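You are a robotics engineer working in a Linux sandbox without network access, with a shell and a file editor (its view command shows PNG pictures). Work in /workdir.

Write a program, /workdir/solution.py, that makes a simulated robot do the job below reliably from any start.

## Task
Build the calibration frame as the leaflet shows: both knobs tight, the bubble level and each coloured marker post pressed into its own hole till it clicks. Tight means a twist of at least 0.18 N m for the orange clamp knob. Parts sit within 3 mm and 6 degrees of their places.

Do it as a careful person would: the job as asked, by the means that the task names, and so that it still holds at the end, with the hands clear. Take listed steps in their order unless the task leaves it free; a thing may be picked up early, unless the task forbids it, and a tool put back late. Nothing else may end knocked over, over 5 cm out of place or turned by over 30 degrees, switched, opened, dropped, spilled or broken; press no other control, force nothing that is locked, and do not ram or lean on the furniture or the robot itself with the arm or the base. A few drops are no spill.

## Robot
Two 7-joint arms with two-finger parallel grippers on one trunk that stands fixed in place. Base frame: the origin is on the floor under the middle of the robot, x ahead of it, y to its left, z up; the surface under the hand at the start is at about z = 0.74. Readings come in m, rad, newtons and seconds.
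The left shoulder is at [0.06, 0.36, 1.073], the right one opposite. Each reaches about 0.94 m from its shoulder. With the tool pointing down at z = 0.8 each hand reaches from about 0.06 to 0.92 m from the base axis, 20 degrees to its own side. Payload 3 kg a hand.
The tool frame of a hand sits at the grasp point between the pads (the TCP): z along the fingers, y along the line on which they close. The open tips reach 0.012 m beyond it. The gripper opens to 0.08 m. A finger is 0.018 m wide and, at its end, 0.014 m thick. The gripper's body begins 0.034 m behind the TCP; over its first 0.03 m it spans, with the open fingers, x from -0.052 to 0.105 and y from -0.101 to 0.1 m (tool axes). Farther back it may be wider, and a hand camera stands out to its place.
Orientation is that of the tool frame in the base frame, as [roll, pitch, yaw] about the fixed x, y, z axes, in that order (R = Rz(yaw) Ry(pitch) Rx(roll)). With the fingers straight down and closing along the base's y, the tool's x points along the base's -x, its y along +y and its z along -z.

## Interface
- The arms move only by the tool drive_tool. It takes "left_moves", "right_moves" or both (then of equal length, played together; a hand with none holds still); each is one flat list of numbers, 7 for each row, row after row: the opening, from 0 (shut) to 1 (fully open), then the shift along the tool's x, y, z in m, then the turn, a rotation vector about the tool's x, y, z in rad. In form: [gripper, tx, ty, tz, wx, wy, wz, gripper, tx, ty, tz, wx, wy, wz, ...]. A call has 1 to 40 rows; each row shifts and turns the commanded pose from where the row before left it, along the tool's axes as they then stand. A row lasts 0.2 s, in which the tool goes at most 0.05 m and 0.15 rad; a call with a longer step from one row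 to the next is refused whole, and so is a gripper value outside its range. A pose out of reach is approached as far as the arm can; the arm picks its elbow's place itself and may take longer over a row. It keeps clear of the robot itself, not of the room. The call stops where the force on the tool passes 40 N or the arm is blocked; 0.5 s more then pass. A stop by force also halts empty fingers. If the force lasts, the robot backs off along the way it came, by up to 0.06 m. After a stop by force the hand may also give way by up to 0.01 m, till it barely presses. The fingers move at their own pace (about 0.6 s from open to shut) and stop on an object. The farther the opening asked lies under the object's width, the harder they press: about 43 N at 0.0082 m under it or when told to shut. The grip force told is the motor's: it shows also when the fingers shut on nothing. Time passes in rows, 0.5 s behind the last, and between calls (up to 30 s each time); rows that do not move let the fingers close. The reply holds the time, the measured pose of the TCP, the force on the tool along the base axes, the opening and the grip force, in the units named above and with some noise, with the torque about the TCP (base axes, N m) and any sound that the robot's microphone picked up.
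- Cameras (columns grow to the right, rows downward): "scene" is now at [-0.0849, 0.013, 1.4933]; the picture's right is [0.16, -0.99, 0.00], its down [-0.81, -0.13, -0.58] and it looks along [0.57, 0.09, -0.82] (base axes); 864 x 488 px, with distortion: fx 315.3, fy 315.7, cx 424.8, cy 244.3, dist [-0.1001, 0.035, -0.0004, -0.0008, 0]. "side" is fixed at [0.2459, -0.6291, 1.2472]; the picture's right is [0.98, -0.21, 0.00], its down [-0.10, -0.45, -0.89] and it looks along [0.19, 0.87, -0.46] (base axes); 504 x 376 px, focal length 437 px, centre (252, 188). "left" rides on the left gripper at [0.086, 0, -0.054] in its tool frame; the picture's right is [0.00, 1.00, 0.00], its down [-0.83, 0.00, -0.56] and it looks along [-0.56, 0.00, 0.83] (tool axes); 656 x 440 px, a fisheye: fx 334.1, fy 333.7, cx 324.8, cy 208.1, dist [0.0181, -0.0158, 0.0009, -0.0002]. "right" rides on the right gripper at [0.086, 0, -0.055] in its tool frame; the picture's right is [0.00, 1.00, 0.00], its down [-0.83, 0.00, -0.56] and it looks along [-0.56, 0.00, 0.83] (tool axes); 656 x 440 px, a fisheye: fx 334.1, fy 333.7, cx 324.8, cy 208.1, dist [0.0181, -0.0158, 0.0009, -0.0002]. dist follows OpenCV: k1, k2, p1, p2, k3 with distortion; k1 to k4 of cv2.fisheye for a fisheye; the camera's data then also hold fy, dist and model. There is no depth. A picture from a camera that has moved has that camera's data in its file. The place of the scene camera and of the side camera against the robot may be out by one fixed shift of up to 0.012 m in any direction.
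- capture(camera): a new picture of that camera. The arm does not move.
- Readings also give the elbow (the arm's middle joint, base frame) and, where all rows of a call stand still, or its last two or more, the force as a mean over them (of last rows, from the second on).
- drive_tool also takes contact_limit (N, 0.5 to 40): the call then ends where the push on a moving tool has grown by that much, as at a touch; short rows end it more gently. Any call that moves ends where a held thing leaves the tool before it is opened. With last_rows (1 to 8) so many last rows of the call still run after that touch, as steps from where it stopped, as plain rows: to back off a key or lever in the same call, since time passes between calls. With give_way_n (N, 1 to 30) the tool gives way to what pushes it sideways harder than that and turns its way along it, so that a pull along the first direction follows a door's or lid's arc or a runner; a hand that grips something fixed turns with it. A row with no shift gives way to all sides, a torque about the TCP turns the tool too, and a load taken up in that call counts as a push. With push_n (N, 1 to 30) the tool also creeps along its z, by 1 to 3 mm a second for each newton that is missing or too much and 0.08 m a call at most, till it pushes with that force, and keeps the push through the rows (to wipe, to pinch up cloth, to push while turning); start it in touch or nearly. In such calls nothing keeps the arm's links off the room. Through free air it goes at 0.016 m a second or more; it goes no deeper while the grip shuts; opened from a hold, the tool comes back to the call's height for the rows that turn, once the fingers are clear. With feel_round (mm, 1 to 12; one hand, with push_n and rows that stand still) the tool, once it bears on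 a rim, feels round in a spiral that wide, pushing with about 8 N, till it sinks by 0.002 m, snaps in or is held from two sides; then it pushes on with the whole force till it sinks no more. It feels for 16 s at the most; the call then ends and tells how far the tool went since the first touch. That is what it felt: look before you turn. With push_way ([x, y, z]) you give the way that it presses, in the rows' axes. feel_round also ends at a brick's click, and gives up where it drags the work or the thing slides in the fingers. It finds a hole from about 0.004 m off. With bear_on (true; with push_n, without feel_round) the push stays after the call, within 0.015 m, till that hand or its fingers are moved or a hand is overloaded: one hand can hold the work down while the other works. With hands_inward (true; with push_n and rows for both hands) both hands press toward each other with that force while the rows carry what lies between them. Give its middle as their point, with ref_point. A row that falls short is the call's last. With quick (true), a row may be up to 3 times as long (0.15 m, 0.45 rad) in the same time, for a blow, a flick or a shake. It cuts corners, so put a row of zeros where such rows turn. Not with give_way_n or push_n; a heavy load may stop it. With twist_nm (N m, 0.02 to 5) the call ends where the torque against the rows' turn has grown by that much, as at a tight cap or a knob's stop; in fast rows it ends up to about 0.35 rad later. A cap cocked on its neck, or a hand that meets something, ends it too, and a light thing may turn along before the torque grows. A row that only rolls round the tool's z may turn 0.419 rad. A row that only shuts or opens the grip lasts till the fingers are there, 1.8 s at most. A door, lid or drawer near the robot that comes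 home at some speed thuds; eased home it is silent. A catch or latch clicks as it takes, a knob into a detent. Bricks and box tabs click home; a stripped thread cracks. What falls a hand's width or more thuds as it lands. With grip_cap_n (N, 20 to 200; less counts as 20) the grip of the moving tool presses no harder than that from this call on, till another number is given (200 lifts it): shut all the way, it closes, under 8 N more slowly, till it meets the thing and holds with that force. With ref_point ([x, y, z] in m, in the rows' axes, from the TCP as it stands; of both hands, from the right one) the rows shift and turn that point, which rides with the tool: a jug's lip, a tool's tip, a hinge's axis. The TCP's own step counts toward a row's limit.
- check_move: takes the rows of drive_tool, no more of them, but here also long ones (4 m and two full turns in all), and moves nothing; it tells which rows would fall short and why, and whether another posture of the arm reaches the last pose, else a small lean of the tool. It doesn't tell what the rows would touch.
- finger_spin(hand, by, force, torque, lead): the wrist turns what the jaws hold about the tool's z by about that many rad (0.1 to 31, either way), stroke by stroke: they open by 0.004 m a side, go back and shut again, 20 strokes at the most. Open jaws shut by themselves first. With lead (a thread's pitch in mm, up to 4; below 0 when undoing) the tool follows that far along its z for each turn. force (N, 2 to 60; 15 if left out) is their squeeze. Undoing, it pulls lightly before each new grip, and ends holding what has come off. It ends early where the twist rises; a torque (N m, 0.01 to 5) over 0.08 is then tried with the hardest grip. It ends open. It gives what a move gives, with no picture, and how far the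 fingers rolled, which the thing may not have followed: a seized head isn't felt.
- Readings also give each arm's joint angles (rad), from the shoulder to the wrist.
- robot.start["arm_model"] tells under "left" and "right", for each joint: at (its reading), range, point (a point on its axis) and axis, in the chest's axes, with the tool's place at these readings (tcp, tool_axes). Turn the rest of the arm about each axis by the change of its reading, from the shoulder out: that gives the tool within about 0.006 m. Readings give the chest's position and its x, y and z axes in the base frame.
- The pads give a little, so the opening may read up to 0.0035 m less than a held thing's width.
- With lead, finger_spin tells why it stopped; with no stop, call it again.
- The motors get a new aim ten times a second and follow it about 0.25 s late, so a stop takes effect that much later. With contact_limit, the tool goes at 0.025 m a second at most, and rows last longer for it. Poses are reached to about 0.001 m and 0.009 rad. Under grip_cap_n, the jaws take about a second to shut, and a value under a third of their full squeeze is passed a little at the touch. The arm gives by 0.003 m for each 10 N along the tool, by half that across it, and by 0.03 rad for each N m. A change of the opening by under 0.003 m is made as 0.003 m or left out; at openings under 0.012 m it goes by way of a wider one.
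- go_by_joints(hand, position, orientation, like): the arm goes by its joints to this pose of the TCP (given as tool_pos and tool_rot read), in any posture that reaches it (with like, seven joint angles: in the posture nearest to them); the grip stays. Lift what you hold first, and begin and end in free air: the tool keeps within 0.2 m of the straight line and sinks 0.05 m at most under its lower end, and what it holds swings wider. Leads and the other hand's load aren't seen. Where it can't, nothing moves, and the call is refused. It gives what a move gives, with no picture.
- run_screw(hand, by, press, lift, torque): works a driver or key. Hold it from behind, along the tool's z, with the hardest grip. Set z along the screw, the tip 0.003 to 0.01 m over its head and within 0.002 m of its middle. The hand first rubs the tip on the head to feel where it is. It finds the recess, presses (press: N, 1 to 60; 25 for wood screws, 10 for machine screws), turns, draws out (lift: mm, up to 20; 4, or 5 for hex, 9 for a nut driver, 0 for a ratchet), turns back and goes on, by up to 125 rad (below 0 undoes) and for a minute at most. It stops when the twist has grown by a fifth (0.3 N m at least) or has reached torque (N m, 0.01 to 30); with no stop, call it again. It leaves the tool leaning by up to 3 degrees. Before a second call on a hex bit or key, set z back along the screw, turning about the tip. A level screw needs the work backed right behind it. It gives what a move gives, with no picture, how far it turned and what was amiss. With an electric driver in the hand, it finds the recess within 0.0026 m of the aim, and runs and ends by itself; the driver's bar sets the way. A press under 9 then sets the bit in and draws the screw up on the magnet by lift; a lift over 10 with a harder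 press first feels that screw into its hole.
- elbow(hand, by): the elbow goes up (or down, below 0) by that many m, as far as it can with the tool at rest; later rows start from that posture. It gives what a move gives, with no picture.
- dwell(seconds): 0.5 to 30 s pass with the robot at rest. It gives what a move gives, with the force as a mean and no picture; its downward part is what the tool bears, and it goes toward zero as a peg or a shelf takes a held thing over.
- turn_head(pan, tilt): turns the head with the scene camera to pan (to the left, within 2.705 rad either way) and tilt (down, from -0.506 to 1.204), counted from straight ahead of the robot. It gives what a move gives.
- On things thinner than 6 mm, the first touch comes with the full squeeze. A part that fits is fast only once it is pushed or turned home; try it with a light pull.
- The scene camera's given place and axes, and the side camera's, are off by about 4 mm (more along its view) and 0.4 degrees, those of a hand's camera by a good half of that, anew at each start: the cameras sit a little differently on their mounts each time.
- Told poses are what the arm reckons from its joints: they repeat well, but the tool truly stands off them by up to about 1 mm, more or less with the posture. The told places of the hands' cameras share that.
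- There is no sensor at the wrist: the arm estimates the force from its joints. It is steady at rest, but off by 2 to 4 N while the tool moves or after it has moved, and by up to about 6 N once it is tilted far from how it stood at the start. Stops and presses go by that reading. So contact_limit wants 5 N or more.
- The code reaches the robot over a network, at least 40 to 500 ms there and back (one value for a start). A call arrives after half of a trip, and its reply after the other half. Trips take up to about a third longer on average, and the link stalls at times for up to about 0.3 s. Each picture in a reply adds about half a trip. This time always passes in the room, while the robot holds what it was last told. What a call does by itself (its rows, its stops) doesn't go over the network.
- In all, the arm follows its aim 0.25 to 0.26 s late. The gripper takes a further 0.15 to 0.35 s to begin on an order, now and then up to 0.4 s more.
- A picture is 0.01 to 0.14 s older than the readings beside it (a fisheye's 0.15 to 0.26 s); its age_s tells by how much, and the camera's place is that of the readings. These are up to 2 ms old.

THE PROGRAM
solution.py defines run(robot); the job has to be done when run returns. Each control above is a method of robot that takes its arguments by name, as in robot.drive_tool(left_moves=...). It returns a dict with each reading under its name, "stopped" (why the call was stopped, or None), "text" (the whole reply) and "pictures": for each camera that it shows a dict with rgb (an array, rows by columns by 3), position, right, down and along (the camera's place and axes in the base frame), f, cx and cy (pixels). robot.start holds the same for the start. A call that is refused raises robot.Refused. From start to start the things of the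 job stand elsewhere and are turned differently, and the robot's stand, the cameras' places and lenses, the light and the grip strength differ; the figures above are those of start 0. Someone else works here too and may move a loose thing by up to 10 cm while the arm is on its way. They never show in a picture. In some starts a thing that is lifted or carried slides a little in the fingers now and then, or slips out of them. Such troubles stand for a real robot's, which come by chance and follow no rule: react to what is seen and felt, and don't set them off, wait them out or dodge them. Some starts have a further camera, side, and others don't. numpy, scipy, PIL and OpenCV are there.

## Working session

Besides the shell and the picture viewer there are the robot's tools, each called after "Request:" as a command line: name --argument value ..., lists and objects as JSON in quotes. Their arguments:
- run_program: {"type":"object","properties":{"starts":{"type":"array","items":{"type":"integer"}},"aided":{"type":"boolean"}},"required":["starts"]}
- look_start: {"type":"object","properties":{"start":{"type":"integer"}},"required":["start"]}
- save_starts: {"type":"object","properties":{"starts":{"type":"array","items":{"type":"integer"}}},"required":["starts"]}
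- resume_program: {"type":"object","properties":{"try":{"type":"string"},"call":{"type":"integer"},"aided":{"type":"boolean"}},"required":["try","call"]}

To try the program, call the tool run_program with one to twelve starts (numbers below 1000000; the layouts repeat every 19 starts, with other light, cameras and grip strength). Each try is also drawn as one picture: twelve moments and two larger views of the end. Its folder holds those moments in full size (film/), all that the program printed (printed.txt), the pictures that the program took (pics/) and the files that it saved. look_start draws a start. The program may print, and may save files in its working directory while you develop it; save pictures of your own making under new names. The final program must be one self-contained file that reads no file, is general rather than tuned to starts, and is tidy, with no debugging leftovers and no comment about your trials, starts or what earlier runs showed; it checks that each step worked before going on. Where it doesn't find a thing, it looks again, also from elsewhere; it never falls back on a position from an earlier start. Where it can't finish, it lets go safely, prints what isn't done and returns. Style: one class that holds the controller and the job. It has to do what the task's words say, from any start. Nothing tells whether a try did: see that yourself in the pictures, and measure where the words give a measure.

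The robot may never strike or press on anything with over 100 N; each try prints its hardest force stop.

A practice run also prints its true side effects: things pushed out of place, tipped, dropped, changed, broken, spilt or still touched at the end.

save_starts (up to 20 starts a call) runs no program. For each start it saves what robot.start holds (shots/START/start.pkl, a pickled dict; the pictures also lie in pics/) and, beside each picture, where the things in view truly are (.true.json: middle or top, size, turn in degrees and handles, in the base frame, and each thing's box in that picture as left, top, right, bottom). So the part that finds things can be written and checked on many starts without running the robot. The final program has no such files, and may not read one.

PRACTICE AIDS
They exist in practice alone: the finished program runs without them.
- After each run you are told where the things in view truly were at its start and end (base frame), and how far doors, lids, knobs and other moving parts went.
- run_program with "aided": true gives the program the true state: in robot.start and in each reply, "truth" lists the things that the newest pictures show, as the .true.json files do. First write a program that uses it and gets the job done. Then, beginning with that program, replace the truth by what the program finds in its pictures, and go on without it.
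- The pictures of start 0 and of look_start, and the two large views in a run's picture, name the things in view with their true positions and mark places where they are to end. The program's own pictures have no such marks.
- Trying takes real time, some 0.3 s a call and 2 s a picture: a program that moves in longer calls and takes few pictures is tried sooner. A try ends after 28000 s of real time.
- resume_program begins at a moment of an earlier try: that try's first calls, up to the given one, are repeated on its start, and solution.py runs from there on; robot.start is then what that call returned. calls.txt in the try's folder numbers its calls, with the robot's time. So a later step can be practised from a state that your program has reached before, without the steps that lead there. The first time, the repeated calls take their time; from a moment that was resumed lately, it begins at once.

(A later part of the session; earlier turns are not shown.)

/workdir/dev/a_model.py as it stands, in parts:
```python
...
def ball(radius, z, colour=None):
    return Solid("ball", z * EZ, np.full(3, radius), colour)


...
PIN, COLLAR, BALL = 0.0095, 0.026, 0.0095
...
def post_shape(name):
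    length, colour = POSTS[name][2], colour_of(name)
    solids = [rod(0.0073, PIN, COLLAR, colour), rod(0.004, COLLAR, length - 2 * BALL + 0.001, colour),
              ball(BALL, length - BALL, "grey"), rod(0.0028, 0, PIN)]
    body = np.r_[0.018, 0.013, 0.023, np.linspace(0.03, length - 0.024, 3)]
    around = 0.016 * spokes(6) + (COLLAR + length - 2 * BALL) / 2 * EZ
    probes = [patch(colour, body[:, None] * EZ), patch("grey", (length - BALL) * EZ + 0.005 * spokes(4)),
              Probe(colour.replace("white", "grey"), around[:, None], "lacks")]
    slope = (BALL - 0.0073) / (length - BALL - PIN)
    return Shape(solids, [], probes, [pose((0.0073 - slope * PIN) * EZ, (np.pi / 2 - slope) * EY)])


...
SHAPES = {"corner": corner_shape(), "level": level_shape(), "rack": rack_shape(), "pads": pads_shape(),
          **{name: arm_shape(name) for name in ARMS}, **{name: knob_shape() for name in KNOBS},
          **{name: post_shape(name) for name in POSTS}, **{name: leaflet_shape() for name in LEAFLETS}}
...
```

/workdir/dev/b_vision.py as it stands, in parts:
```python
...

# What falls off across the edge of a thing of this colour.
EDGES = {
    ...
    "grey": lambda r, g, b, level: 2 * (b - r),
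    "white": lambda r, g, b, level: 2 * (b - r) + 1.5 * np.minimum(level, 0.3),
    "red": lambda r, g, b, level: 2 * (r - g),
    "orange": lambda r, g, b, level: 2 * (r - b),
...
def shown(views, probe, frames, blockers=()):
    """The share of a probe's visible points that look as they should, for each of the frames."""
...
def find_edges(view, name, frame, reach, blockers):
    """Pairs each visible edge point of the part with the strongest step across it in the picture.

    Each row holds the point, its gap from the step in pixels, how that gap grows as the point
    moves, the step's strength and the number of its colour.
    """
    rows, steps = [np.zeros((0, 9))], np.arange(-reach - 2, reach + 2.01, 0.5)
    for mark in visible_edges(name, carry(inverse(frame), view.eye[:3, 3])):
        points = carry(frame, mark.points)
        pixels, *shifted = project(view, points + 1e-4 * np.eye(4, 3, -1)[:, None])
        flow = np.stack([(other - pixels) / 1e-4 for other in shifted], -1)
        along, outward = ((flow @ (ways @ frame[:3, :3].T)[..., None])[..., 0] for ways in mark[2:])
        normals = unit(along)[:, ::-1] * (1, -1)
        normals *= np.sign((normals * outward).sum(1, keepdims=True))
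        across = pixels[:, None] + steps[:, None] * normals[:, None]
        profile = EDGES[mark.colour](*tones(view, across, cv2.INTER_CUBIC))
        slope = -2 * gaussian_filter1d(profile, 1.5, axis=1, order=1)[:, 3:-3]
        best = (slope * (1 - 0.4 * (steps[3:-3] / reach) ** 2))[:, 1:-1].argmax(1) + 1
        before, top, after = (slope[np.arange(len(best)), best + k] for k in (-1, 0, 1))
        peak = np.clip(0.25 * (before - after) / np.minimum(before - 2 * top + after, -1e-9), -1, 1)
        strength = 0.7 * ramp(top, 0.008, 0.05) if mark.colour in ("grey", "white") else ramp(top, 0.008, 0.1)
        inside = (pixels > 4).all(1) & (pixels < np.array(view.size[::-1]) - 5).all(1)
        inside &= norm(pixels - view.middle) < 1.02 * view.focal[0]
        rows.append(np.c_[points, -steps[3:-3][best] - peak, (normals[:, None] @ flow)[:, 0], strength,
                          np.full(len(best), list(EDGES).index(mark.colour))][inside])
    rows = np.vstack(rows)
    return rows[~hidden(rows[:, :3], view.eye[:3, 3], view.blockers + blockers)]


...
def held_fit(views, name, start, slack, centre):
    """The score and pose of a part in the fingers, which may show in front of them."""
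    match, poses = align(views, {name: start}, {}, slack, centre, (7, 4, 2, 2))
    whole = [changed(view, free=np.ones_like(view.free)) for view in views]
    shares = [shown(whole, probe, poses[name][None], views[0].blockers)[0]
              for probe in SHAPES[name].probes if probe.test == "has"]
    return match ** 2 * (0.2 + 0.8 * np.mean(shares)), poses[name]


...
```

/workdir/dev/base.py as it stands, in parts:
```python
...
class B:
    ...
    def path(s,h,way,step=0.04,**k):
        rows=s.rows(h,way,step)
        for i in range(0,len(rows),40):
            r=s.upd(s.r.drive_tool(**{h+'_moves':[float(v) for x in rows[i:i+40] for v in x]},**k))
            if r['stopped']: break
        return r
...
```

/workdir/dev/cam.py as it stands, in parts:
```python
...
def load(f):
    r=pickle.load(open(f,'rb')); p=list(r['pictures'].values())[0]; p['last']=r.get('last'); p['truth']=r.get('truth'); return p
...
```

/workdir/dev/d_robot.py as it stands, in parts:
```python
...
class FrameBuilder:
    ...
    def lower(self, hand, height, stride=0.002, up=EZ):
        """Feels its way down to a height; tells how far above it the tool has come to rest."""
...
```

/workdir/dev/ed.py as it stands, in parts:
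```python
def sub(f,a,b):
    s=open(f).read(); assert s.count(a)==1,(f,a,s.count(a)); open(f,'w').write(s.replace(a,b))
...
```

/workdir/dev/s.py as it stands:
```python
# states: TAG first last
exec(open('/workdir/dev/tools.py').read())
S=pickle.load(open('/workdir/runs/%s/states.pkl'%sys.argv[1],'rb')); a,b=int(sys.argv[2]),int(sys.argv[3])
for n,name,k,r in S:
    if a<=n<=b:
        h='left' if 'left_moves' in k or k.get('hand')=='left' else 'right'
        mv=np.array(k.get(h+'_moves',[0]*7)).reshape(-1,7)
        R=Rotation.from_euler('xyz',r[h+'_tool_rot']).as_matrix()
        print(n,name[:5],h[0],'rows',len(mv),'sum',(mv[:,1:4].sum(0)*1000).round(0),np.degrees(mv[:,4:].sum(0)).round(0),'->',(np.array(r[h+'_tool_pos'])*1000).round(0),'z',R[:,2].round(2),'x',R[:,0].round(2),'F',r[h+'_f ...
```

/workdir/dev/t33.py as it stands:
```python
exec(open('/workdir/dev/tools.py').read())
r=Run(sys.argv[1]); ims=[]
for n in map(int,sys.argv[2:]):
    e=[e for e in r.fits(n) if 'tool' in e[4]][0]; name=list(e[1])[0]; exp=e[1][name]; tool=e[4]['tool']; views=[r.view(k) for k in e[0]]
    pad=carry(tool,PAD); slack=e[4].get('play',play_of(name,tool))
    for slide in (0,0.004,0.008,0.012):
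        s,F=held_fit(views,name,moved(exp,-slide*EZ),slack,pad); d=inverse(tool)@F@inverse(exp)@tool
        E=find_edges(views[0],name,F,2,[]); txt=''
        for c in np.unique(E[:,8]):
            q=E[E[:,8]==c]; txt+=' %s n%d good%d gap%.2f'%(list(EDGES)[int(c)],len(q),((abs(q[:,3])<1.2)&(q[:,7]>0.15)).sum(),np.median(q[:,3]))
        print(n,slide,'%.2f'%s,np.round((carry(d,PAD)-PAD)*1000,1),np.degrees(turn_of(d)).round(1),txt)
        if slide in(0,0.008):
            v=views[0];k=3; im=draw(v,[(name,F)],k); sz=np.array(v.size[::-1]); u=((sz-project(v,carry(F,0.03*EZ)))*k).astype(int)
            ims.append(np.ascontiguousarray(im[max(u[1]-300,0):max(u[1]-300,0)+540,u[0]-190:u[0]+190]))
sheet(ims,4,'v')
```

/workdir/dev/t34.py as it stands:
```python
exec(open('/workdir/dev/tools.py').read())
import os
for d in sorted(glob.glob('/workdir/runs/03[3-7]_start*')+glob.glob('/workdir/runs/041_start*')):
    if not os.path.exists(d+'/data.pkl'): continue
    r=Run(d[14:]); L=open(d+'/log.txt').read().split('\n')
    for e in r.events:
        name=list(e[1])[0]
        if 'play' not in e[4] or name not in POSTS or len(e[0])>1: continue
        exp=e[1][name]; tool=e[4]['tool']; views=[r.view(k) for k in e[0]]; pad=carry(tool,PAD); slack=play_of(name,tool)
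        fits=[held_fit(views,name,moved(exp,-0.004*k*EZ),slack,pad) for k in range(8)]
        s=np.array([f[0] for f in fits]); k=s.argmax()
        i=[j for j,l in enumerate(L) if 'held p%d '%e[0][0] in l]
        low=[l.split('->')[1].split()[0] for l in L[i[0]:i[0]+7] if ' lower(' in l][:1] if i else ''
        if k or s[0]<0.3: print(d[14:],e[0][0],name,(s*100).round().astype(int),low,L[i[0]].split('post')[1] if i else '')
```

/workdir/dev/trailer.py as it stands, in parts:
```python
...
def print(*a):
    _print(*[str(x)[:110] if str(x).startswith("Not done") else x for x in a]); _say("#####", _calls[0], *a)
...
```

```bash
cd /workdir; cat dev/ed.py; rm -rf dev/bak8; mkdir dev/bak8; cp dev/[abcd]_*.py dev/bak8/; python - <<'E'
exec(open('/workdir/dev/ed.py').read())
sub(A,'ball(BALL, length - BALL, "grey")','ball(BALL, length - BALL, "pearl")')
sub(B,'''    "white": lambda r, g, b, level: 2 * (b - r) + 1.5 * np.minimum(level, 0.3),
''','''    "pearl": lambda r, g, b, level: 0.6 * np.sqrt(level),
    "white": lambda r, g, b, level: 2 * (b - r) + 1.5 * np.minimum(level, 0.3),
''')
sub(B,'''order=1)[:, 3:-3]
''','''order=1)[:, 3:-3]
        slope = np.abs(slope) if mark.colour == "pearl" else slope
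''')
sub(B,'# What falls off across the edge of a thing of this colour.','# What falls off across the edge of a thing of this colour; on a post\'s pearly ball it may also rise.')
E
python dev/t33.py 041_start101 81 147;  timeout 560 python dev/t34.py
```

```text
def sub(f,a,b):
    s=open(f).read(); assert s.count(a)==1,(f,a,s.count(a)); open(f,'w').write(s.replace(a,b))
A,B,C,D=['/workdir/dev/'+x for x in ('a_model.py','b_vision.py','c_plan.py','d_robot.py')]
81 0 0.67 [ 0.1 -0.4  0.7] [ 0.1  0.  -0. ]  pearl n13 good13 gap0.19 green n32 good22 gap1.02
81 0.004 0.68 [-1.3 -0.4  1.9] [ 0.1  0.7 -0. ]  pearl n13 good13 gap-0.76 green n32 good23 gap0.77
81 0.008 0.80 [-1.6 -0.3  7.1] [ 0.1 -6.2  0. ]  pearl n14 good0 gap0.38 green n30 good27 gap-0.48
81 0.012 0.28 [-0.2 -0.4 12. ] [ 0.1 -0.3  0. ]  pearl n15 good3 gap0.83 green n30 good12 gap0.24
147 0 0.67 [-0.6  0.2 -0.6] [-0.3 -0.6 -0. ]  pearl n14 good14 gap-0.10 green n32 good23 gap1.05
147 0.004 0.64 [-1.   0.4  3.4] [-0.1 -5.6 -0. ]  pearl n14 good0 gap0.88 green n30 good30 gap-0.05
147 0.008 0.32 [-0.8  0.4  7.7] [-0.1 -2.8 -0. ]  pearl n14 good2 gap0.38 green n30 good14 gap0.45
147 0.012 0.20 [-0.5  0.3 12. ] [-0.1 -1.9 -0. ]  pearl n15 good3 gap0.05 green n30 good13 gap-0.18
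033_start1 37 green post [67 70 29 15 12  7 10  4] ['0.0076']  0.72 [-0.1, -0.2, 0.5] [0.0, -3.4, 0.0]
033_start1 50 yellow post [31 36 12 16  9 12  9 10] ['0.0025']  0.29 [0.7, 0.4, 1.0] [-0.1, 0.1, 0.0]
033_start1 58 white post [26 27  9  6  8  5  6  5] ['0.0023']  0.13 [-0.1, 0.3, 0.1] [-0.2, -0.1, -0.0]
033_start12 92 white post [38 38 10 12  6  8 11  7] ['0.0004']  0.22 [0.5, 0.2, 0.3] [-0.0, 0.2, 0.0]
033_start14 47 green post [90 92 63 26 27 18  8  9] ['0.0066']  0.88 [-0.6, 0.6, 3.9] [-0.1, -4.0, -0.0]
033_start15 50 green post [86 87 93 43 20 17  7  6] ['-0.0001']  0.90 [0.8, 1.0, 1.8] [-0.2, 0.3, 0.0]
033_start15 66 blue post [80 83 34 25 21 31 20 11] ['-0.0003']  0.58 [-1.1, 0.4, 3.6] [-0.1, -0.9, -0.0]
033_start16 49 green post [81 82 63 23 12 11  9  8] ['-0.0001']  0.84 [0.5, 0.9, 1.3] [-0.2, -1.0, -0.0]
033_start16 63 blue post [65 66 36 30 24 27 25 10] ['0.0111']  0.40 [0.7, -0.9, 0.3] [0.2, 0.7, -0.0]
033_start16 69 white post [37 37  7  8  8  6  7  6] ['0.0091']  0.22 [-0.1, -0.6, -0.1] [0.2, -0.1, 0.0]
033_start4 37 green post [82 83 80 22 21 22  8  7] ['0.0008']  0.82 [-0.7, -0.6, 3.5] [0.1, -1.8, 0.0]
033_start8 51 blue post [92 92 32 30 31 31 23 10] ['0.0015']  0.74 [-0.1, -0.5, -0.2] [0.2, 0.2, -0.1]
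033_start8 55 white post [39 39  7  9 10  7  9  9] []  0.24 [0.1, 0.9, 0.1] [-0.2, -0.0, -0.0]
037_start17 111 red post [76 77 19 17 17 16  9  8] ['0.0015']  0.72 [-0.3, 0.9, -0.2] [0.1, -0.1, 0.0]
037_start17 119 yellow post [72 75 15  9 11  9  8 11] ['0.0010']  0.36 [0.4, 0.7, 0.2] [-0.1, 0.2, 0.0]
037_start17 127 white post [14 16 15 15 21 17 19 37] []  0.16 [0.3, 1.1, 4.4] [-0.2, 0.1, -0.0]
037_start19 105 blue post [63 63 26 23 24 22 20 10] ['0.0022']  0.61 [-0.3, 0.3, -0.5] [-0.0, 0.1, 0.0]
041_start100 39 green post [60 60 56 13 12 12 11  8] ['0.0002']  0.57 [-0.8, 0.6, 4.0] [-0.1, -5.0, -0.0]
041_start100 72 white post [21 16  7  9  8  7 10 11] ['0.0021']  0.09 [0.1, -0.1, 0.2] [-0.1, -0.0, 0.0]
041_start101 63 green post [68 69 79 23 30 20 15 10] ['0.0040']  0.85 [-1.3, -0.7, 7.6] [0.1, -6.1, 0.0]
041_start101 81 green post [67 68 80 28 21 17  9  8] ['0.0027']  0.75 [-1.6, -0.3, 7.0] [0.1, -6.0, 0.0]
041_start101 99 green post [67 67 71 28 22 22 10  8] ['0.0036']  0.73 [-1.4, -0.0, 7.3] [-0.0, -5.9, -0.0]
041_start101 115 green post [67 67 72 23 26 19 14  8] ['0.0024']  0.68 [-1.5, -0.1, 7.3] [0.0, -6.2, 0.0]
041_start101 131 green post [67 67 76 26 20 19 12  9] ['0.0015']  0.72 [-1.6, -0.1, 7.4] [-0.0, -7.6, -0.0]
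041_start101 195 blue post [49 56 21 19 25 18 22  9] ['0.0108']  0.50 [-0.0, 0.4, -0.2] [-0.4, 0.1, 0.0]
041_start101 202 white post [33 39 11  9  7  7  8  6] ['0.0123']  0.27 [0.1, 0.3, 0.1] [-0.0, -0.0, -0.0]
041_start104 57 green post [68 68 48 22 20 16  9  8] ['0.0100']  0.67 [0.2, -0.9, 0.7] [0.2, 1.9, -0.0]
041_start104 64 red post [94 94 46 19 19 21 13 10] ['0.0002']  0.71 [-0.4, 0.4, 4.0] [-0.0, -0.3, -0.0]
041_start104 83 white post [58 61  8 11  6 10  7  6] ['0.0019']  0.26 [0.2, 0.4, 0.3] [-0.3, 0.1, 0.0]
041_start105 36 green post [87 89 65 34 24 11  9  9] ['0.0000']  0.90 [0.5, -0.7, 1.3] [0.1, -0.5, 0.0]
041_start106 50 green post [88 90 65 31 27 14 11  7] ['0.0005']  0.93 [0.3, 0.3, 1.0] [-0.1, -1.2, -0.0]
041_start107 35 green post [76 79 72 58 16 14  8  9] ['-0.0006']  0.79 [-0.5, -0.2, 3.7] [-0.0, -1.4, -0.0]
041_start107 53 blue post [86 90 31 24 23 24 18  8] ['0.0025']  0.84 [-0.6, -0.1, -0.8] [0.1, -0.1, -0.0]
```

```bash
cd /workdir; python - <<'E'
exec(open('/workdir/dev/ed.py').read())
sub(B,'''    shares = [shown(whole, probe, poses[name][None], views[0].blockers)[0]
              for probe in SHAPES[name].probes if probe.test == "has"]
    return match ** 2 * (0.2 + 0.8 * np.mean(shares)), poses[name]
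''','''    share = shown(whole, SHAPES[name].probes[0], poses[name][None], views[0].blockers)[0]
    return match ** 2 * (0.2 + 0.8 * share), poses[name]
''')
E
sed -i 's/if k or s\[0\]<0.3:/if s[2:].max()>s[0]-0.15 or s[0]<0.45:/' dev/t34.py;  timeout 560 python dev/t34.py
```

```text
033_start1 50 yellow post [45 51 17 24 13 18 14 15] ['0.0025']  0.29 [0.7, 0.4, 1.0] [-0.1, 0.1, 0.0]
033_start1 58 white post [31 31 11  7 10  4  7  5] ['0.0023']  0.13 [-0.1, 0.3, 0.1] [-0.2, -0.1, -0.0]
033_start15 50 green post [94 94 94 54 33 27 11  8] ['-0.0001']  0.90 [0.8, 1.0, 1.8] [-0.2, 0.3, 0.0]
033_start4 37 green post [94 94 87 28 33 35 13  9] ['0.0008']  0.82 [-0.7, -0.6, 3.5] [0.1, -1.8, 0.0]
033_start8 37 green post [94 94 86 30 26 18 14  9] ['-0.0000']  0.94 [-0.0, -0.2, 0.6] [0.0, -1.8, 0.0]
036_start25 118 green post [94 85 90 28 28 14 14 10] ['0.0056']  0.63 [-0.7, 0.9, 4.2] [-0.2, -5.0, -0.0]
037_start17 127 white post [22 23 23 17 23 26 26 48] []  0.16 [0.3, 1.1, 4.4] [-0.2, 0.1, -0.0]
037_start19 88 green post [94 94 80 29 28 17 16 12] ['0.0006']  0.94 [0.1, -0.5, 0.7] [0.1, -1.5, 0.0]
041_start100 39 green post [94 94 90 20 20 19 15 10] ['0.0002']  0.57 [-0.8, 0.6, 4.0] [-0.1, -5.0, -0.0]
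041_start100 72 white post [30 23 10 12 10 10 14 15] ['0.0021']  0.09 [0.1, -0.1, 0.2] [-0.1, -0.0, 0.0]
041_start101 63 green post [94 94 80 28 43 32 23 14] ['0.0040']  0.85 [-1.3, -0.7, 7.6] [0.1, -6.1, 0.0]
041_start101 81 green post [94 94 90 38 33 27 14 10] ['0.0027']  0.75 [-1.6, -0.3, 7.0] [0.1, -6.0, 0.0]
041_start101 99 green post [94 94 82 35 35 35 16 10] ['0.0036']  0.73 [-1.4, -0.0, 7.3] [-0.0, -5.9, -0.0]
041_start101 115 green post [94 94 82 30 40 31 21 10] ['0.0024']  0.68 [-1.5, -0.1, 7.3] [0.0, -6.2, 0.0]
041_start101 131 green post [94 94 90 35 33 31 19 11] ['0.0015']  0.72 [-1.6, -0.1, 7.4] [-0.0, -7.6, -0.0]
041_start107 35 green post [94 94 90 72 26 22 13 11] ['-0.0006']  0.79 [-0.5, -0.2, 3.7] [-0.0, -1.4, -0.0]
```

```bash
cd /workdir; cat > dev/t35.py <<'E'
import glob,pickle,os,re
for d in sorted(glob.glob('/workdir/runs/0[34]*_start*')):
    if not os.path.exists(d+'/states.pkl'): continue
    L=open(d+'/log.txt').read().split('\n'); S=pickle.load(open(d+'/states.pkl','rb'))
    for i,l in enumerate(L):
        if 'press_from_above' in l:
            c=int(l.split()[0]); h='left' if 'left' in l else 'right'
            F=[s[3][h+'_ft_force'][2] for s in S if c-14<=s[0]<=c]
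            low=[x for x in L[i-6:i] if ' lower(' in x][-1:]
            print(d[14:],l.split('above')[1],'maxF',max(F),low and low[0].split('->')[1][:8],'snap' if any('snap' in x for x in L[i:i+5]) else 'NO')
E
python dev/t35.py
```

```text
033_start1 (green post,left) maxF 27.3  0.0034  snap
033_start1 (yellow post,right) maxF 26.4  0.0025  snap
033_start14 (green post,left) maxF 24.9  0.0027  snap
036_start25 (green post,left) maxF 28.2  0.0033  snap
041_start101 (green post,left) maxF 26.6  0.0040  NO
041_start101 (green post,left) maxF 25.4  0.0027  NO
041_start101 (green post,left) maxF 25.7  0.0036  NO
041_start101 (green post,left) maxF 27.3  0.0024  NO
041_start101 (green post,left) maxF 31.0  0.0015  NO
```

```bash
cd /workdir; python dev/s.py 041_start101 1228 1235 j | cut -c1-330; echo;  python dev/s.py 041_start100 596 603 j | cut -c1-330
```

```text
1228 drive l rows 4 sum [  1.  -0. -50.] [0. 0. 0.] -> [660. 211. 856.] z [-0.01  0.02 -1.  ] x [-0.5   0.87  0.02] F [0.2, 1.3, -0.3] o 0.0333  [2.506, -0.833, -2.157, 1.883, -0.874, 0.955, -0.271]
1229 dwell r rows 1 sum [0 0 0] [0. 0. 0.] -> [ 301. -552. 1100.] z [-0.01  0.   -1.  ] x [-1.   -0.    0.01] F [3.0, -0.8, -0.9] o 0.08  [-2.852, 1.122, 2.412, 2.646, -0.644, 1.517, -0.037]
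1231 drive l rows 1 sum [  0.  -0. -10.] [ 0.  0. -0.] -> [660. 210. 866.] z [-0.01  0.02 -1.  ] x [-0.5   0.87  0.02] F [0.0, 1.0, 0.2] o 0.0333  [2.494, -0.819, -2.14, 1.885, -0.862, 0.967, -0.276]
1232 drive l rows 12 sum [-334. -275.   62.] [ -3. -26. -14.] -> [651. -96. 867.] z [ 0.19 -0.23 -0.95] x [-0.62  0.72 -0.3 ] F [-0.9, 0.8, 0.1] o 0.0333  [2.857, -1.62, -1.599, 1.527, -1.731, 1.257, 0.4]
1233 drive l rows 7 sum [-86. -93.  39.] [-2. -8. -4.] -> [650. -98. 868.] z [ 0.19 -0.23 -0.95] x [-0.62  0.73 -0.3 ] F [-1.6, 2.1, -1.4] o 0.0333  [2.859, -1.717, -1.511, 1.534, -1.829, 1.34, 0.387]
1234 drive l rows 1 sum [0. 0. 0.] [0. 0. 0.] -> [650. -98. 867.] z [ 0.19 -0.23 -0.95] x [-0.62  0.73 -0.3 ] F [-1.6, 2.1, -1.2] o 0.0473  [2.859, -1.717, -1.511, 1.534, -1.829, 1.339, 0.387]
1235 drive r rows 1 sum [0. 0. 0.] [0. 0. 0.] -> [ 301. -552. 1100.] z [-0.01  0.   -1.  ] x [-1.   -0.    0.01] F [1.3, 0.4, 0.3] o 0.08  [-2.852, 1.122, 2.412, 2.646, -0.644, 1.517, -0.037]

596 drive l rows 4 sum [  0.  -0. -50.] [0. 0. 0.] -> [498. 338. 848.] z [-0.  0. -1.] x [-0.72  0.69  0.  ] F [-0.6, -0.1, -0.6] o 0.0333  [2.096, -0.279, -2.129, 2.574, -0.536, 0.48, -0.333]
597 dwell r rows 1 sum [0 0 0] [0. 0. 0.] -> [ 301. -550. 1099.] z [ 0. -0. -1.] x [-1. -0.  0.] F [0.1, 1.2, 0.2] o 0.0799  [-2.854, 1.129, 2.416, 2.653, -0.649, 1.51, -0.028]
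599 drive l rows 2 sum [  0.  -0. -31.] [-0. -0. -0.] -> [498. 338. 879.] z [-0.01  0.   -1.  ] x [-0.72  0.7   0.  ] F [0.0, -0.5, -0.7] o 0.0333  [1.929, -0.145, -1.918, 2.594, -0.281, 0.52, -0.517]
600 drive l rows 14 sum [-470.   54.   -2.] [-0. -0. 91.] -> [574. -71. 878.] z [-0.  0. -1.] x [ 0.44  0.9  -0.  ] F [0.4, -0.2, 0.1] o 0.0333  [2.857, -1.48, -1.616, 1.627, -1.48, 1.522, -0.684]
601 drive l rows 6 sum [-80.  76.   5.] [-0.  0. 19.] -> [575. -71. 879.] z [-0. -0. -1.] x [ 0.44  0.9  -0.  ] F [-0.1, -0.7, -0.4] o 0.0333  [2.857, -1.496, -1.604, 1.625, -1.496, 1.534, -0.686]
602 drive l rows 1 sum [0. 0. 0.] [0. 0. 0.] -> [575. -71. 878.] z [-0.  0. -1.] x [ 0.44  0.9  -0.  ] F [-0.2, -0.8, -0.4] o 0.0473  [2.857, -1.496, -1.604, 1.625, -1.496, 1.534, -0.686]
603 drive r rows 1 sum [0. 0. 0.] [0. 0. 0.] -> [ 301. -550. 1099.] z [ 0. -0. -1.] x [-1. -0.  0.] F [-0.5, -0.3, 0.6] o 0.0799  [-2.854, 1.129, 2.416, 2.653, -0.649, 1.51, -0.028]
```

```bash
cd /workdir; python dev/s.py 041_start101 1268 1290 j | sed 's/rows.*->//; s/F \[.*\] o/o/' | cut -c1-200 | grep -v ' r '; python - <<'E'
import pickle,glob,numpy as np
s=pickle.load(open('/workdir/shots/0/start.pkl','rb'))
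for h in ('left','right'):
    m=s['arm_model'][h]; print(h,{k:(v if k!='joints' else '') for k,v in m.items()} if isinstance(m,dict) else m)
    for j in m.get('joints',[]): print('  ',j)
E
```

```text
1273 drive l  [ 649. -227.  862.] z [ 0.3 -0.3 -0.9] x [-0.64  0.64 -0.43] o 0.0333  [0.757, 0.981, 0.035, 1.244, -0.059, 0.475, 0.038]
1274 drive l  [ 645. -230.  860.] z [ 0.3 -0.3 -0.9] x [-0.64  0.64 -0.43] o 0.0333  [0.761, 0.983, 0.038, 1.251, -0.061, 0.468, 0.035]
1277 drive l  [ 646. -230.  861.] z [ 0.3 -0.3 -0.9] x [-0.64  0.64 -0.43] o 0.0333  [0.759, 0.983, 0.038, 1.246, -0.059, 0.471, 0.033]
1278 drive l  [ 646. -230.  812.] z [ 0.3 -0.3 -0.9] x [-0.64  0.64 -0.43] o 0.0333  [0.761, 1.084, 0.037, 1.196, -0.063, 0.421, 0.035]
1279 drive l  [ 646. -229.  810.] z [ 0.3 -0.3 -0.9] x [-0.64  0.64 -0.43] o 0.0333  [0.761, 1.087, 0.037, 1.194, -0.063, 0.421, 0.035]
1280 drive l  [ 645. -230.  811.] z [ 0.3  -0.29 -0.91] x [-0.64  0.64 -0.42] o 0.0333  [0.766, 1.086, 0.031, 1.192, -0.066, 0.429, 0.04]
1281 drive l  [ 645. -230.  811.] z [ 0.3  -0.29 -0.91] x [-0.64  0.64 -0.42] o 0.0072  [0.766, 1.086, 0.031, 1.192, -0.066, 0.429, 0.04]
1282 drive l  [ 646. -230.  826.] z [ 0.3  -0.29 -0.91] x [-0.64  0.64 -0.42] o 0.0072  [0.764, 1.054, 0.033, 1.208, -0.066, 0.445, 0.04]
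1283 drive l  [ 645. -230.  836.] z [ 0.3  -0.29 -0.91] x [-0.64  0.64 -0.42] o 0.0072  [0.764, 1.033, 0.033, 1.22, -0.066, 0.454, 0.04]
1284 drive l  [699. 224. 846.] z [-0.3  -0.31 -0.9 ] x [ 0.64  0.64 -0.43] o 0.0072  [-0.459, 0.929, 0.75, 1.524, -0.246, 1.154, -2.082]
1285 drive l  [702. 225. 850.] z [-0.29 -0.3  -0.91] x [ 0.64  0.65 -0.42] o 0.0072  [-0.454, 0.923, 0.747, 1.518, -0.251, 1.154, -2.075]
1286 drive l  [700. 224. 850.] z [-0.3 -0.3 -0.9] x [ 0.64  0.64 -0.43] o 0.0072  [-0.454, 0.925, 0.75, 1.517, -0.248, 1.164, -2.082]
1289 drive l  [700. 224. 850.] z [-0.3  -0.3  -0.91] x [ 0.64  0.64 -0.42] o 0.0072  [-0.457, 0.92, 0.75, 1.529, -0.251, 1.15, -2.084]
1290 drive l  [704. 228. 836.] z [-0.3  -0.3  -0.91] x [ 0.64  0.65 -0.42] o 0.0072  [-0.443, 0.948, 0.731, 1.503, -0.262, 1.145, -2.082]
left {'at': [0.12968, 0.00942, 0.09058, 2.2609, -0.00087, 0.87109, 0.22078], 'range': [[-2.86234, 2.86234], [-1.72788, 1.72788], [-2.86234, 2.86234], [0.10472, 3.03687], [-2.86234, 2.86234], [-0.57596, 3.12414], [-3.64774, 2.07694]], 'point': [[0.06, 0.36, 0.0], [0.06, 0.36, 0.0], [0.063, 0.3596, 0.316], [0.1435, 0.3416, 0.3152], [0.482, 0.2657, 0.1311], [0.482, 0.2657, 0.1311], [0.5679, 0.2464, 0.0241]], 'axis': [[0.0, 0.0, -1.0], [0.1293, 0.9916, 0.0], [-0.0094, 0.0012, -1.0], [0.2184, 0.9759, -0.0009], [-0.7465, 0.1677, 0.6439], [0.219, 0.9757, -0.0002], [0.0, 0.0002, 1.0]], 'slides': [False, False, False, False, False, False, False], 'tcp': [0.5679, 0.2463, -0.0759], 'tool_axes': [[-1.0, 0.0001, 0.0], [0.0001, 1.0, -0.0002], [0.0, -0.0002, -1.0]]}
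right {'at': [0.31241, -0.06929, 0.0843, 2.20557, 0.00716, 1.00479, 0.39357], 'range': [[-2.86234, 2.86234], [-1.72788, 1.72788], [-2.86234, 2.86234], [0.10472, 3.03687], [-2.86234, 2.86234], [-0.57596, 3.12414], [-3.64774, 2.07694]], 'point': [[0.06, -0.36, 0.0], [0.06, -0.36, 0.0], [0.0392, -0.3667, 0.3152], [0.1151, -0.3349, 0.3209], [0.4552, -0.1934, 0.1848], [0.4552, -0.1934, 0.1848], [0.5365, -0.1597, 0.0778]], 'axis': [[0.0, 0.0, 1.0], [-0.3073, 0.9516, 0.0], [-0.0659, -0.0213, 0.9976], [-0.3861, 0.9224, -0.0058], [0.78, 0.3231, -0.5359], [-0.3826, 0.9239, 0.0002], [0.0003, 0.0003, -1.0]], 'slides': [False, False, False, False, False, False, False], 'tcp': [0.5366, -0.1597, -0.0222], 'tool_axes': [[-1.0, 0.001, -0.0003], [0.0009, 1.0, 0.0003], [0.0003, 0.0003, -1.0]]}
```

```bash
cd /workdir; cat > dev/t36.py <<'E'
import glob,pickle,os,re,numpy as np
for d in sorted(glob.glob('/workdir/runs/041_start*')):
    S=pickle.load(open(d+'/states.pkl','rb')); out=''
    for h in ('left','right'):
        q=np.array([s[3][h+'_joint angles'] for s in S]); z=np.array([s[3][h+'_tool_pos'][2] for s in S]); e=np.array([s[3][h+'_elbow'][2] for s in S])
        low=z<0.9; fl=abs(q[:,0])>1.7
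        out+=' %s low %d flipped %d atlimit %d elbowmin %.2f |'%(h,low.sum(),(low&fl).sum(),(low&(abs(q[:,0])>2.84)).sum(),e.min())
    print(d[14:],out)
S=pickle.load(open('/workdir/runs/041_start100/states.pkl','rb'))
for n,name,k,r in S[:48]:
    h='left' if 'left_moves' in k or k.get('hand')=='left' else 'right'
    if name!='dwell': print(n,name[:5],h[0],np.round(r[h+'_tool_pos'],2),r[h+'_joint angles'],r[h+'_elbow'])
E
python dev/t36.py
```

```text
041_start100  left low 492 flipped 74 atlimit 4 elbowmin 1.09 | right low 245 flipped 55 atlimit 0 elbowmin 1.05 |
041_start101  left low 771 flipped 268 atlimit 4 elbowmin 1.03 | right low 515 flipped 29 atlimit 0 elbowmin 1.09 |
041_start102  left low 235 flipped 0 atlimit 0 elbowmin 1.14 | right low 157 flipped 0 atlimit 0 elbowmin 1.18 |
041_start103  left low 420 flipped 0 atlimit 0 elbowmin 1.15 | right low 383 flipped 0 atlimit 0 elbowmin 1.10 |
041_start104  left low 393 flipped 68 atlimit 44 elbowmin 1.05 | right low 453 flipped 28 atlimit 0 elbowmin 1.07 |
041_start105  left low 233 flipped 32 atlimit 3 elbowmin 1.19 | right low 424 flipped 0 atlimit 0 elbowmin 1.12 |
041_start106  left low 379 flipped 0 atlimit 0 elbowmin 1.14 | right low 316 flipped 0 atlimit 0 elbowmin 1.08 |
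041_start107  left low 312 flipped 32 atlimit 0 elbowmin 1.18 | right low 370 flipped 0 atlimit 0 elbowmin 1.16 |
1 drive l [0.53 0.28 1.1 ] [0.098, -0.237, 0.072, 2.258, 0.019, 1.119, 0.159] [0.0649, 0.3541, 1.3991]
2 drive r [ 0.67 -0.11  1.1 ] [0.314, 0.33, 0.082, 1.552, -0.028, 1.264, 0.4] [0.229, -0.298, 1.3449]
3 drive l [0.3  0.55 1.1 ] [-0.241, -0.866, -0.361, 2.695, -0.281, 1.288, -0.401] [-0.1319, 0.3429, 1.3371]
4 drive r [ 0.3  -0.55  1.1 ] [-0.164, -0.887, -0.421, 2.69, -0.332, 1.311, -0.351] [-0.1399, -0.3611, 1.3311]
5 drive l [0.44 0.4  1.02] [0.012, -0.445, -0.115, 2.663, -0.065, 0.925, -0.052] [-0.0019, 0.3699, 1.3941]
8 drive l [0.56 0.25 0.98] [0.155, 0.01, 0.061, 2.307, 0.0, 0.824, 0.215] [0.144, 0.3421, 1.3881]
11 drive l [0.58 0.32 1.02] [0.089, -0.019, -0.01, 2.234, 0.0, 0.927, -1.421] [0.1361, 0.354, 1.391]
14 drive l [0.56 0.05 1.  ] [0.415, 0.202, 0.147, 2.002, -0.04, 0.948, 1.686] [0.186, 0.291, 1.3658]
17 drive l [0.42 0.02 1.03] [0.485, -0.113, 0.267, 2.311, 0.037, 0.937, 0.724] [0.0881, 0.321, 1.396]
20 drive l [0.3  0.55 1.1 ] [-0.017, -0.955, -0.534, 2.684, -0.435, 1.36, -0.25] [-0.157, 0.3981, 1.314]
21 elbow l [0.3  0.55 1.1 ] [-0.562, -0.819, -0.093, 2.707, -0.068, 1.253, -0.606] [-0.092, 0.2731, 1.349]
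22 drive r [ 0.44 -0.4   1.02] [0.098, -0.456, -0.201, 2.665, -0.112, 0.923, -0.016] [-0.004, -0.383, 1.3921]
25 drive r [ 0.56 -0.25  0.98] [0.25, 0.01, -0.035, 2.309, -0.003, 0.82, 0.218] [0.1438, -0.342, 1.3878]
28 drive r [ 0.58 -0.32  1.02] [0.178, -0.019, -0.099, 2.231, -0.002, 0.932, -1.424] [0.136, -0.3551, 1.3898]
31 drive r [ 0.56 -0.05  1.  ] [0.485, 0.195, 0.072, 2.005, -0.014, 0.941, 1.672] [0.1829, -0.2882, 1.367]
34 drive r [ 0.42 -0.02  1.03] [0.557, -0.112, 0.195, 2.306, 0.024, 0.948, 0.735] [0.0901, -0.3219, 1.3959]
37 drive r [ 0.3  -0.55  1.1 ] [0.056, -0.995, -0.588, 2.684, -0.487, 1.386, -0.195] [-0.165, -0.4179, 1.3031]
38 elbow r [ 0.3  -0.55  1.1 ] [-0.6, -0.819, -0.063, 2.712, -0.044, 1.246, -0.628] [-0.087, -0.2658, 1.3489]
39 drive l [0.68 0.22 0.82] [-0.016, 0.651, 0.246, 1.852, -0.248, 0.67, -0.262] [0.3162, 0.344, 1.2759]
40 drive l [0.68 0.22 0.82] [-0.017, 0.646, 0.248, 1.864, -0.248, 0.66, -0.26] [0.314, 0.3442, 1.2769]
43 drive l [0.68 0.22 0.82] [-0.017, 0.649, 0.25, 1.857, -0.25, 0.665, -0.267] [0.3149, 0.344, 1.2759]
44 drive l [0.68 0.22 0.82] [-0.023, 0.648, 0.251, 1.861, -0.243, 0.658, -0.269] [0.315, 0.3451, 1.2772]
45 drive l [0.68 0.22 0.82] [-0.012, 0.649, 0.246, 1.855, -0.25, 0.667, -0.26] [0.315, 0.3429, 1.2759]
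46 drive l [0.68 0.22 0.77] [0.01, 0.756, 0.216, 1.822, -0.276, 0.592, -0.244] [0.3351, 0.3399, 1.248]
47 drive l [0.68 0.22 0.77] [0.009, 0.754, 0.215, 1.826, -0.276, 0.59, -0.244] [0.3351, 0.3399, 1.248]
48 drive l [0.68 0.22 0.77] [0.002, 0.756, 0.222, 1.824, -0.274, 0.592, -0.258] [0.3348, 0.341, 1.2479]
49 drive l [0.68 0.22 0.78] [-0.003, 0.723, 0.227, 1.836, -0.264, 0.611, -0.255] [0.3289, 0.342, 1.257]
50 drive l [0.55 0.17 0.78] [-0.209, 0.564, 0.524, 2.257, -0.627, 0.464, -1.274] [0.2931, 0.367, 1.302]
51 drive l [0.54 0.16 0.79] [-0.213, 0.55, 0.531, 2.262, -0.625, 0.473, -1.283] [0.2901, 0.367, 1.305]
52 drive l [0.54 0.17 0.79] [-0.209, 0.552, 0.527, 2.262, -0.625, 0.471, -1.274] [0.2901, 0.367, 1.305]
53 drive l [0.54 0.16 0.77] [-0.178, 0.595, 0.487, 2.244, -0.661, 0.443, -1.244] [0.3009, 0.364, 1.2941]
54 drive l [0.54 0.16 0.77] [-0.178, 0.595, 0.487, 2.244, -0.661, 0.445, -1.246] [0.3009, 0.364, 1.2941]
55 drive l [0.54 0.16 0.82] [-0.265, 0.473, 0.599, 2.286, -0.546, 0.52, -1.328] [0.27, 0.3691, 1.3232]
58 drive l [0.56 0.39 0.82] [-0.253, 0.347, 0.182, 2.384, -0.141, 0.417, -0.049] [0.242, 0.392, 1.3422]
59 drive l [0.56 0.39 0.82] [-0.241, 0.349, 0.171, 2.379, -0.159, 0.421, -0.035] [0.2429, 0.3901, 1.3419]
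```

```bash
cd /workdir; cat > dev/t37.py <<'E'
import glob,pickle,os,re,numpy as np,sys
for tag in sys.argv[1:]:
  S=pickle.load(open('/workdir/runs/%s/states.pkl'%tag,'rb'))
  for h in ('left','right'):
    print(tag,h)
    for a,b in zip(S,S[1:]):
        q0,q1=a[3][h+'_joint angles'],b[3][h+'_joint angles']
        if b[1]=='elbow' and b[2]['hand']==h or abs(q0[0]-q1[0])>1.2: print('  ',b[0],b[1][:5],np.round(a[3][h+'_tool_pos'],2),np.round(b[3][h+'_tool_pos'],2),np.round(q0[:3],1),'->',np.round(q1[:3],1),round(a[3][h+'_elbow'][2],2),round(b[3][h+'_elbow'][2],2))
E
python dev/t37.py 041_start100 041_start104
```

```text
041_start100 left
   21 elbow [0.3  0.55 1.1 ] [0.3  0.55 1.1 ] [-0.  -1.  -0.5] -> [-0.6 -0.8 -0.1] 1.31 1.35
   143 elbow [0.3  0.55 1.1 ] [0.3  0.55 1.1 ] [-0.5 -0.8 -0.1] -> [-0.5 -0.8 -0.1] 1.35 1.35
   393 elbow [0.3  0.55 1.1 ] [0.3  0.55 1.1 ] [ 0.2 -1.1 -0.7] -> [-0.6 -0.8 -0.1] 1.28 1.35
   406 drive [0.3  0.55 1.1 ] [0.51 0.15 0.95] [-0.6 -0.8 -0.1] -> [ 0.8  0.  -0.6] 1.35 1.39
   455 elbow [0.3  0.55 1.1 ] [0.3  0.55 1.1 ] [ 0.3 -1.1 -0.7] -> [-0.4 -0.8 -0.3] 1.26 1.34
   470 drive [0.3  0.55 1.1 ] [0.57 0.13 0.96] [-0.4 -0.8 -0.3] -> [ 1.1  0.3 -0.9] 1.34 1.37
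   493 drive [0.57 0.05 0.89] [0.39 0.13 0.89] [ 1.1  0.5 -0.7] -> [ 2.4  0.4 -1.6] 1.32 1.36
   520 elbow [0.3  0.55 1.1 ] [0.3  0.55 1.1 ] [ 1.8  1.  -2.6] -> [ 2.   0.9 -2.8] 1.31 1.34
   547 elbow [0.3  0.55 1.1 ] [0.3  0.55 1.1 ] [ 1.7  1.  -2.5] -> [ 2.   0.9 -2.8] 1.3 1.34
   606 drive [ 0.58 -0.07  0.95] [0.3  0.55 1.1 ] [ 2.9 -1.3 -1.6] -> [ 0.6 -1.5 -0.8] 1.16 1.16
   623 drive [0.47 0.02 1.03] [0.3  0.55 1.1 ] [ 2.3 -0.1 -1.6] -> [ 0.6 -1.4 -0.8] 1.39 1.17
   624 elbow [0.3  0.55 1.1 ] [0.3  0.55 1.1 ] [ 0.6 -1.4 -0.8] -> [ 0.  -1.  -0.5] 1.17 1.31
   740 elbow [0.3  0.55 1.1 ] [0.3  0.55 1.1 ] [-0.1 -0.9 -0.5] -> [-0.5 -0.8 -0.2] 1.32 1.35
041_start100 right
   38 elbow [ 0.3  -0.55  1.1 ] [ 0.3  -0.55  1.1 ] [ 0.1 -1.  -0.6] -> [-0.6 -0.8 -0.1] 1.3 1.35
   179 elbow [ 0.3  -0.55  1.1 ] [ 0.3  -0.55  1.1 ] [-1.4 -1.   0.6] -> [-1.  -0.8  0.3] 1.31 1.34
   356 elbow [ 0.3  -0.55  1.1 ] [ 0.3  -0.55  1.1 ] [-1.3 -0.9  0.5] -> [-0.9 -0.8  0.2] 1.32 1.35
   425 drive [ 0.51 -0.05  0.93] [ 0.3  -0.55  1.1 ] [-0.9  0.8  1.3] -> [-2.6  1.4  2.3] 1.28 1.19
   427 elbow [ 0.3  -0.55  1.1 ] [ 0.3  -0.55  1.1 ] [-2.6  1.4  2.3] -> [-2.8  1.2  2.4] 1.19 1.26
   456 drive [ 0.3  -0.55  1.1 ] [ 0.55 -0.04  0.81] [-2.8  1.2  2.4] -> [-0.3  0.8  0.8] 1.26 1.26
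   489 drive [ 0.57 -0.08  0.93] [ 0.3  -0.55  1.1 ] [-1.   1.3  1.4] -> [-2.6  1.3  2.3] 1.15 1.2
   491 elbow [ 0.3  -0.55  1.1 ] [ 0.3  -0.55  1.1 ] [-2.6  1.3  2.3] -> [-2.8  1.1  2.4] 1.2 1.26
   521 drive [ 0.3  -0.55  1.1 ] [ 0.47 -0.04  0.8 ] [-2.8  1.1  2.4] -> [-0.6  1.3  1.3] 1.26 1.15
   570 drive [ 0.6  -0.1   0.94] [ 0.3  -0.55  1.1 ] [-1.1  1.4  1.4] -> [-2.6  1.4  2.3] 1.11 1.19
   572 elbow [ 0.3  -0.55  1.1 ] [ 0.3  -0.55  1.1 ] [-2.6  1.4  2.3] -> [-2.9  1.1  2.4] 1.19 1.26
   634 drive [ 0.63 -0.32  1.02] [ 0.61 -0.05  1.  ] [-1.2  0.7  1.5] -> [0.3 0.3 0.3] 1.31 1.35
   641 elbow [ 0.3  -0.55  1.1 ] [ 0.3  -0.55  1.1 ] [-0.1 -0.9 -0.5] -> [-0.3 -0.8 -0.3] 1.33 1.34
   757 elbow [ 0.3  -0.55  1.1 ] [ 0.3  -0.55  1.1 ] [-0.1 -0.9 -0.5] -> [-0.6 -0.8 -0.1] 1.32 1.35
041_start104 left
   21 elbow [0.3  0.55 1.1 ] [0.3  0.55 1.1 ] [-0.  -1.  -0.5] -> [-0.5 -0.8 -0.2] 1.31 1.35
   118 elbow [0.3  0.55 1.1 ] [0.3  0.55 1.1 ] [-1.  -0.8  0.3] -> [-0.8 -0.8  0.1] 1.34 1.35
   162 elbow [0.3  0.55 1.1 ] [0.3  0.55 1.1 ] [-0.  -0.9 -0.5] -> [-0.6 -0.8 -0.1] 1.31 1.35
   383 elbow [0.3  0.55 1.1 ] [0.3  0.55 1.1 ] [-0.5 -0.8 -0.2] -> [-0.5 -0.8 -0.2] 1.35 1.35
   431 elbow [0.3  0.55 1.1 ] [0.3  0.55 1.1 ] [ 0.2 -1.1 -0.7] -> [-0.5 -0.8 -0.1] 1.27 1.35
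   513 elbow [0.3  0.55 1.1 ] [0.3  0.55 1.1 ] [ 1.8  0.9 -2.6] -> [ 2.1  0.9 -2.8] 1.31 1.34
   615 drive [ 0.66 -0.04  0.93] [0.3  0.55 1.1 ] [ 2.6 -1.4 -1.8] -> [ 0.5 -1.3 -0.8] 1.1 1.21
   617 elbow [0.3  0.55 1.1 ] [0.3  0.55 1.1 ] [ 0.5 -1.3 -0.8] -> [-0.5 -0.8 -0.1] 1.21 1.35
   767 elbow [0.3  0.55 1.1 ] [0.3  0.55 1.1 ] [-0.7 -0.8  0. ] -> [-0.7 -0.8  0. ] 1.35 1.35
   854 elbow [0.3  0.55 1.1 ] [0.3  0.55 1.1 ] [-0.4 -0.8 -0.2] -> [-0.4 -0.8 -0.2] 1.35 1.35
041_start104 right
   38 elbow [ 0.3  -0.55  1.1 ] [ 0.3  -0.55  1.1 ] [-0.  -0.9 -0.5] -> [-0.6 -0.8 -0.1] 1.31 1.35
   135 elbow [ 0.3  -0.55  1.1 ] [ 0.3  -0.55  1.1 ] [-0.1 -0.9 -0.5] -> [-0.3 -0.8 -0.3] 1.33 1.34
   246 elbow [ 0.3  -0.55  1.1 ] [ 0.3  -0.55  1.1 ] [-0.5 -0.8 -0.1] -> [-0.5 -0.8 -0.1] 1.35 1.35
   378 elbow [ 0.3  -0.55  1.1 ] [ 0.3  -0.55  1.1 ] [-0.6 -0.8 -0. ] -> [-0.6 -0.8 -0. ] 1.35 1.35
   415 drive [0.66 0.07 0.97] [ 0.3  -0.55  1.1 ] [-0.3  0.9  1.1] -> [-2.6  1.3  2.3] 1.23 1.2
   417 elbow [ 0.3  -0.55  1.1 ] [ 0.3  -0.55  1.1 ] [-2.6  1.4  2.3] -> [-2.8  1.1  2.4] 1.2 1.26
   432 drive [ 0.3  -0.55  1.1 ] [ 0.8  -0.22  0.87] [-2.8  1.1  2.4] -> [-0.4  1.2  1. ] 1.26 1.15
   497 drive [ 0.66 -0.25  0.96] [ 0.3  -0.55  1.1 ] [-1.2  1.4  1.5] -> [-2.6  1.3  2.3] 1.13 1.2
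   499 elbow [ 0.3  -0.55  1.1 ] [ 0.3  -0.55  1.1 ] [-2.6  1.3  2.3] -> [-2.8  1.1  2.4] 1.2 1.26
   548 elbow [ 0.3  -0.55  1.1 ] [ 0.3  -0.55  1.1 ] [-2.6  1.4  2.3] -> [-2.9  1.1  2.4] 1.19 1.26
   596 drive [ 0.3  -0.55  1.1 ] [ 0.66 -0.25  0.96] [-2.9  1.1  2.4] -> [-1.2  1.4  1.5] 1.26 1.12
   699 drive [ 0.66 -0.2   0.93] [ 0.3  -0.55  1.1 ] [-1.1  1.4  1.4] -> [-2.6  1.4  2.3] 1.12 1.2
   701 elbow [ 0.3  -0.55  1.1 ] [ 0.3  -0.55  1.1 ] [-2.6  1.4  2.3] -> [-2.9  1.1  2.4] 1.2 1.26
   746 drive [ 0.3  -0.55  1.1 ] [0.66 0.07 0.97] [-2.9  1.1  2.4] -> [-0.5  1.3  1.4] 1.26 1.13
   837 drive [0.61 0.11 1.1 ] [ 0.3  -0.55  1.1 ] [0.1 0.8 1.1] -> [-2.6  1.4  2.3] 1.25 1.19
   870 drive [ 0.37 -0.02  1.03] [ 0.3  -0.55  1.1 ] [-1.   0.6  2. ] -> [-2.4  1.5  2.3] 1.35 1.15
   871 elbow [ 0.3  -0.55  1.1 ] [ 0.3  -0.55  1.1 ] [-2.4  1.5  2.3] -> [-2.8  1.1  2.4] 1.15 1.27
```

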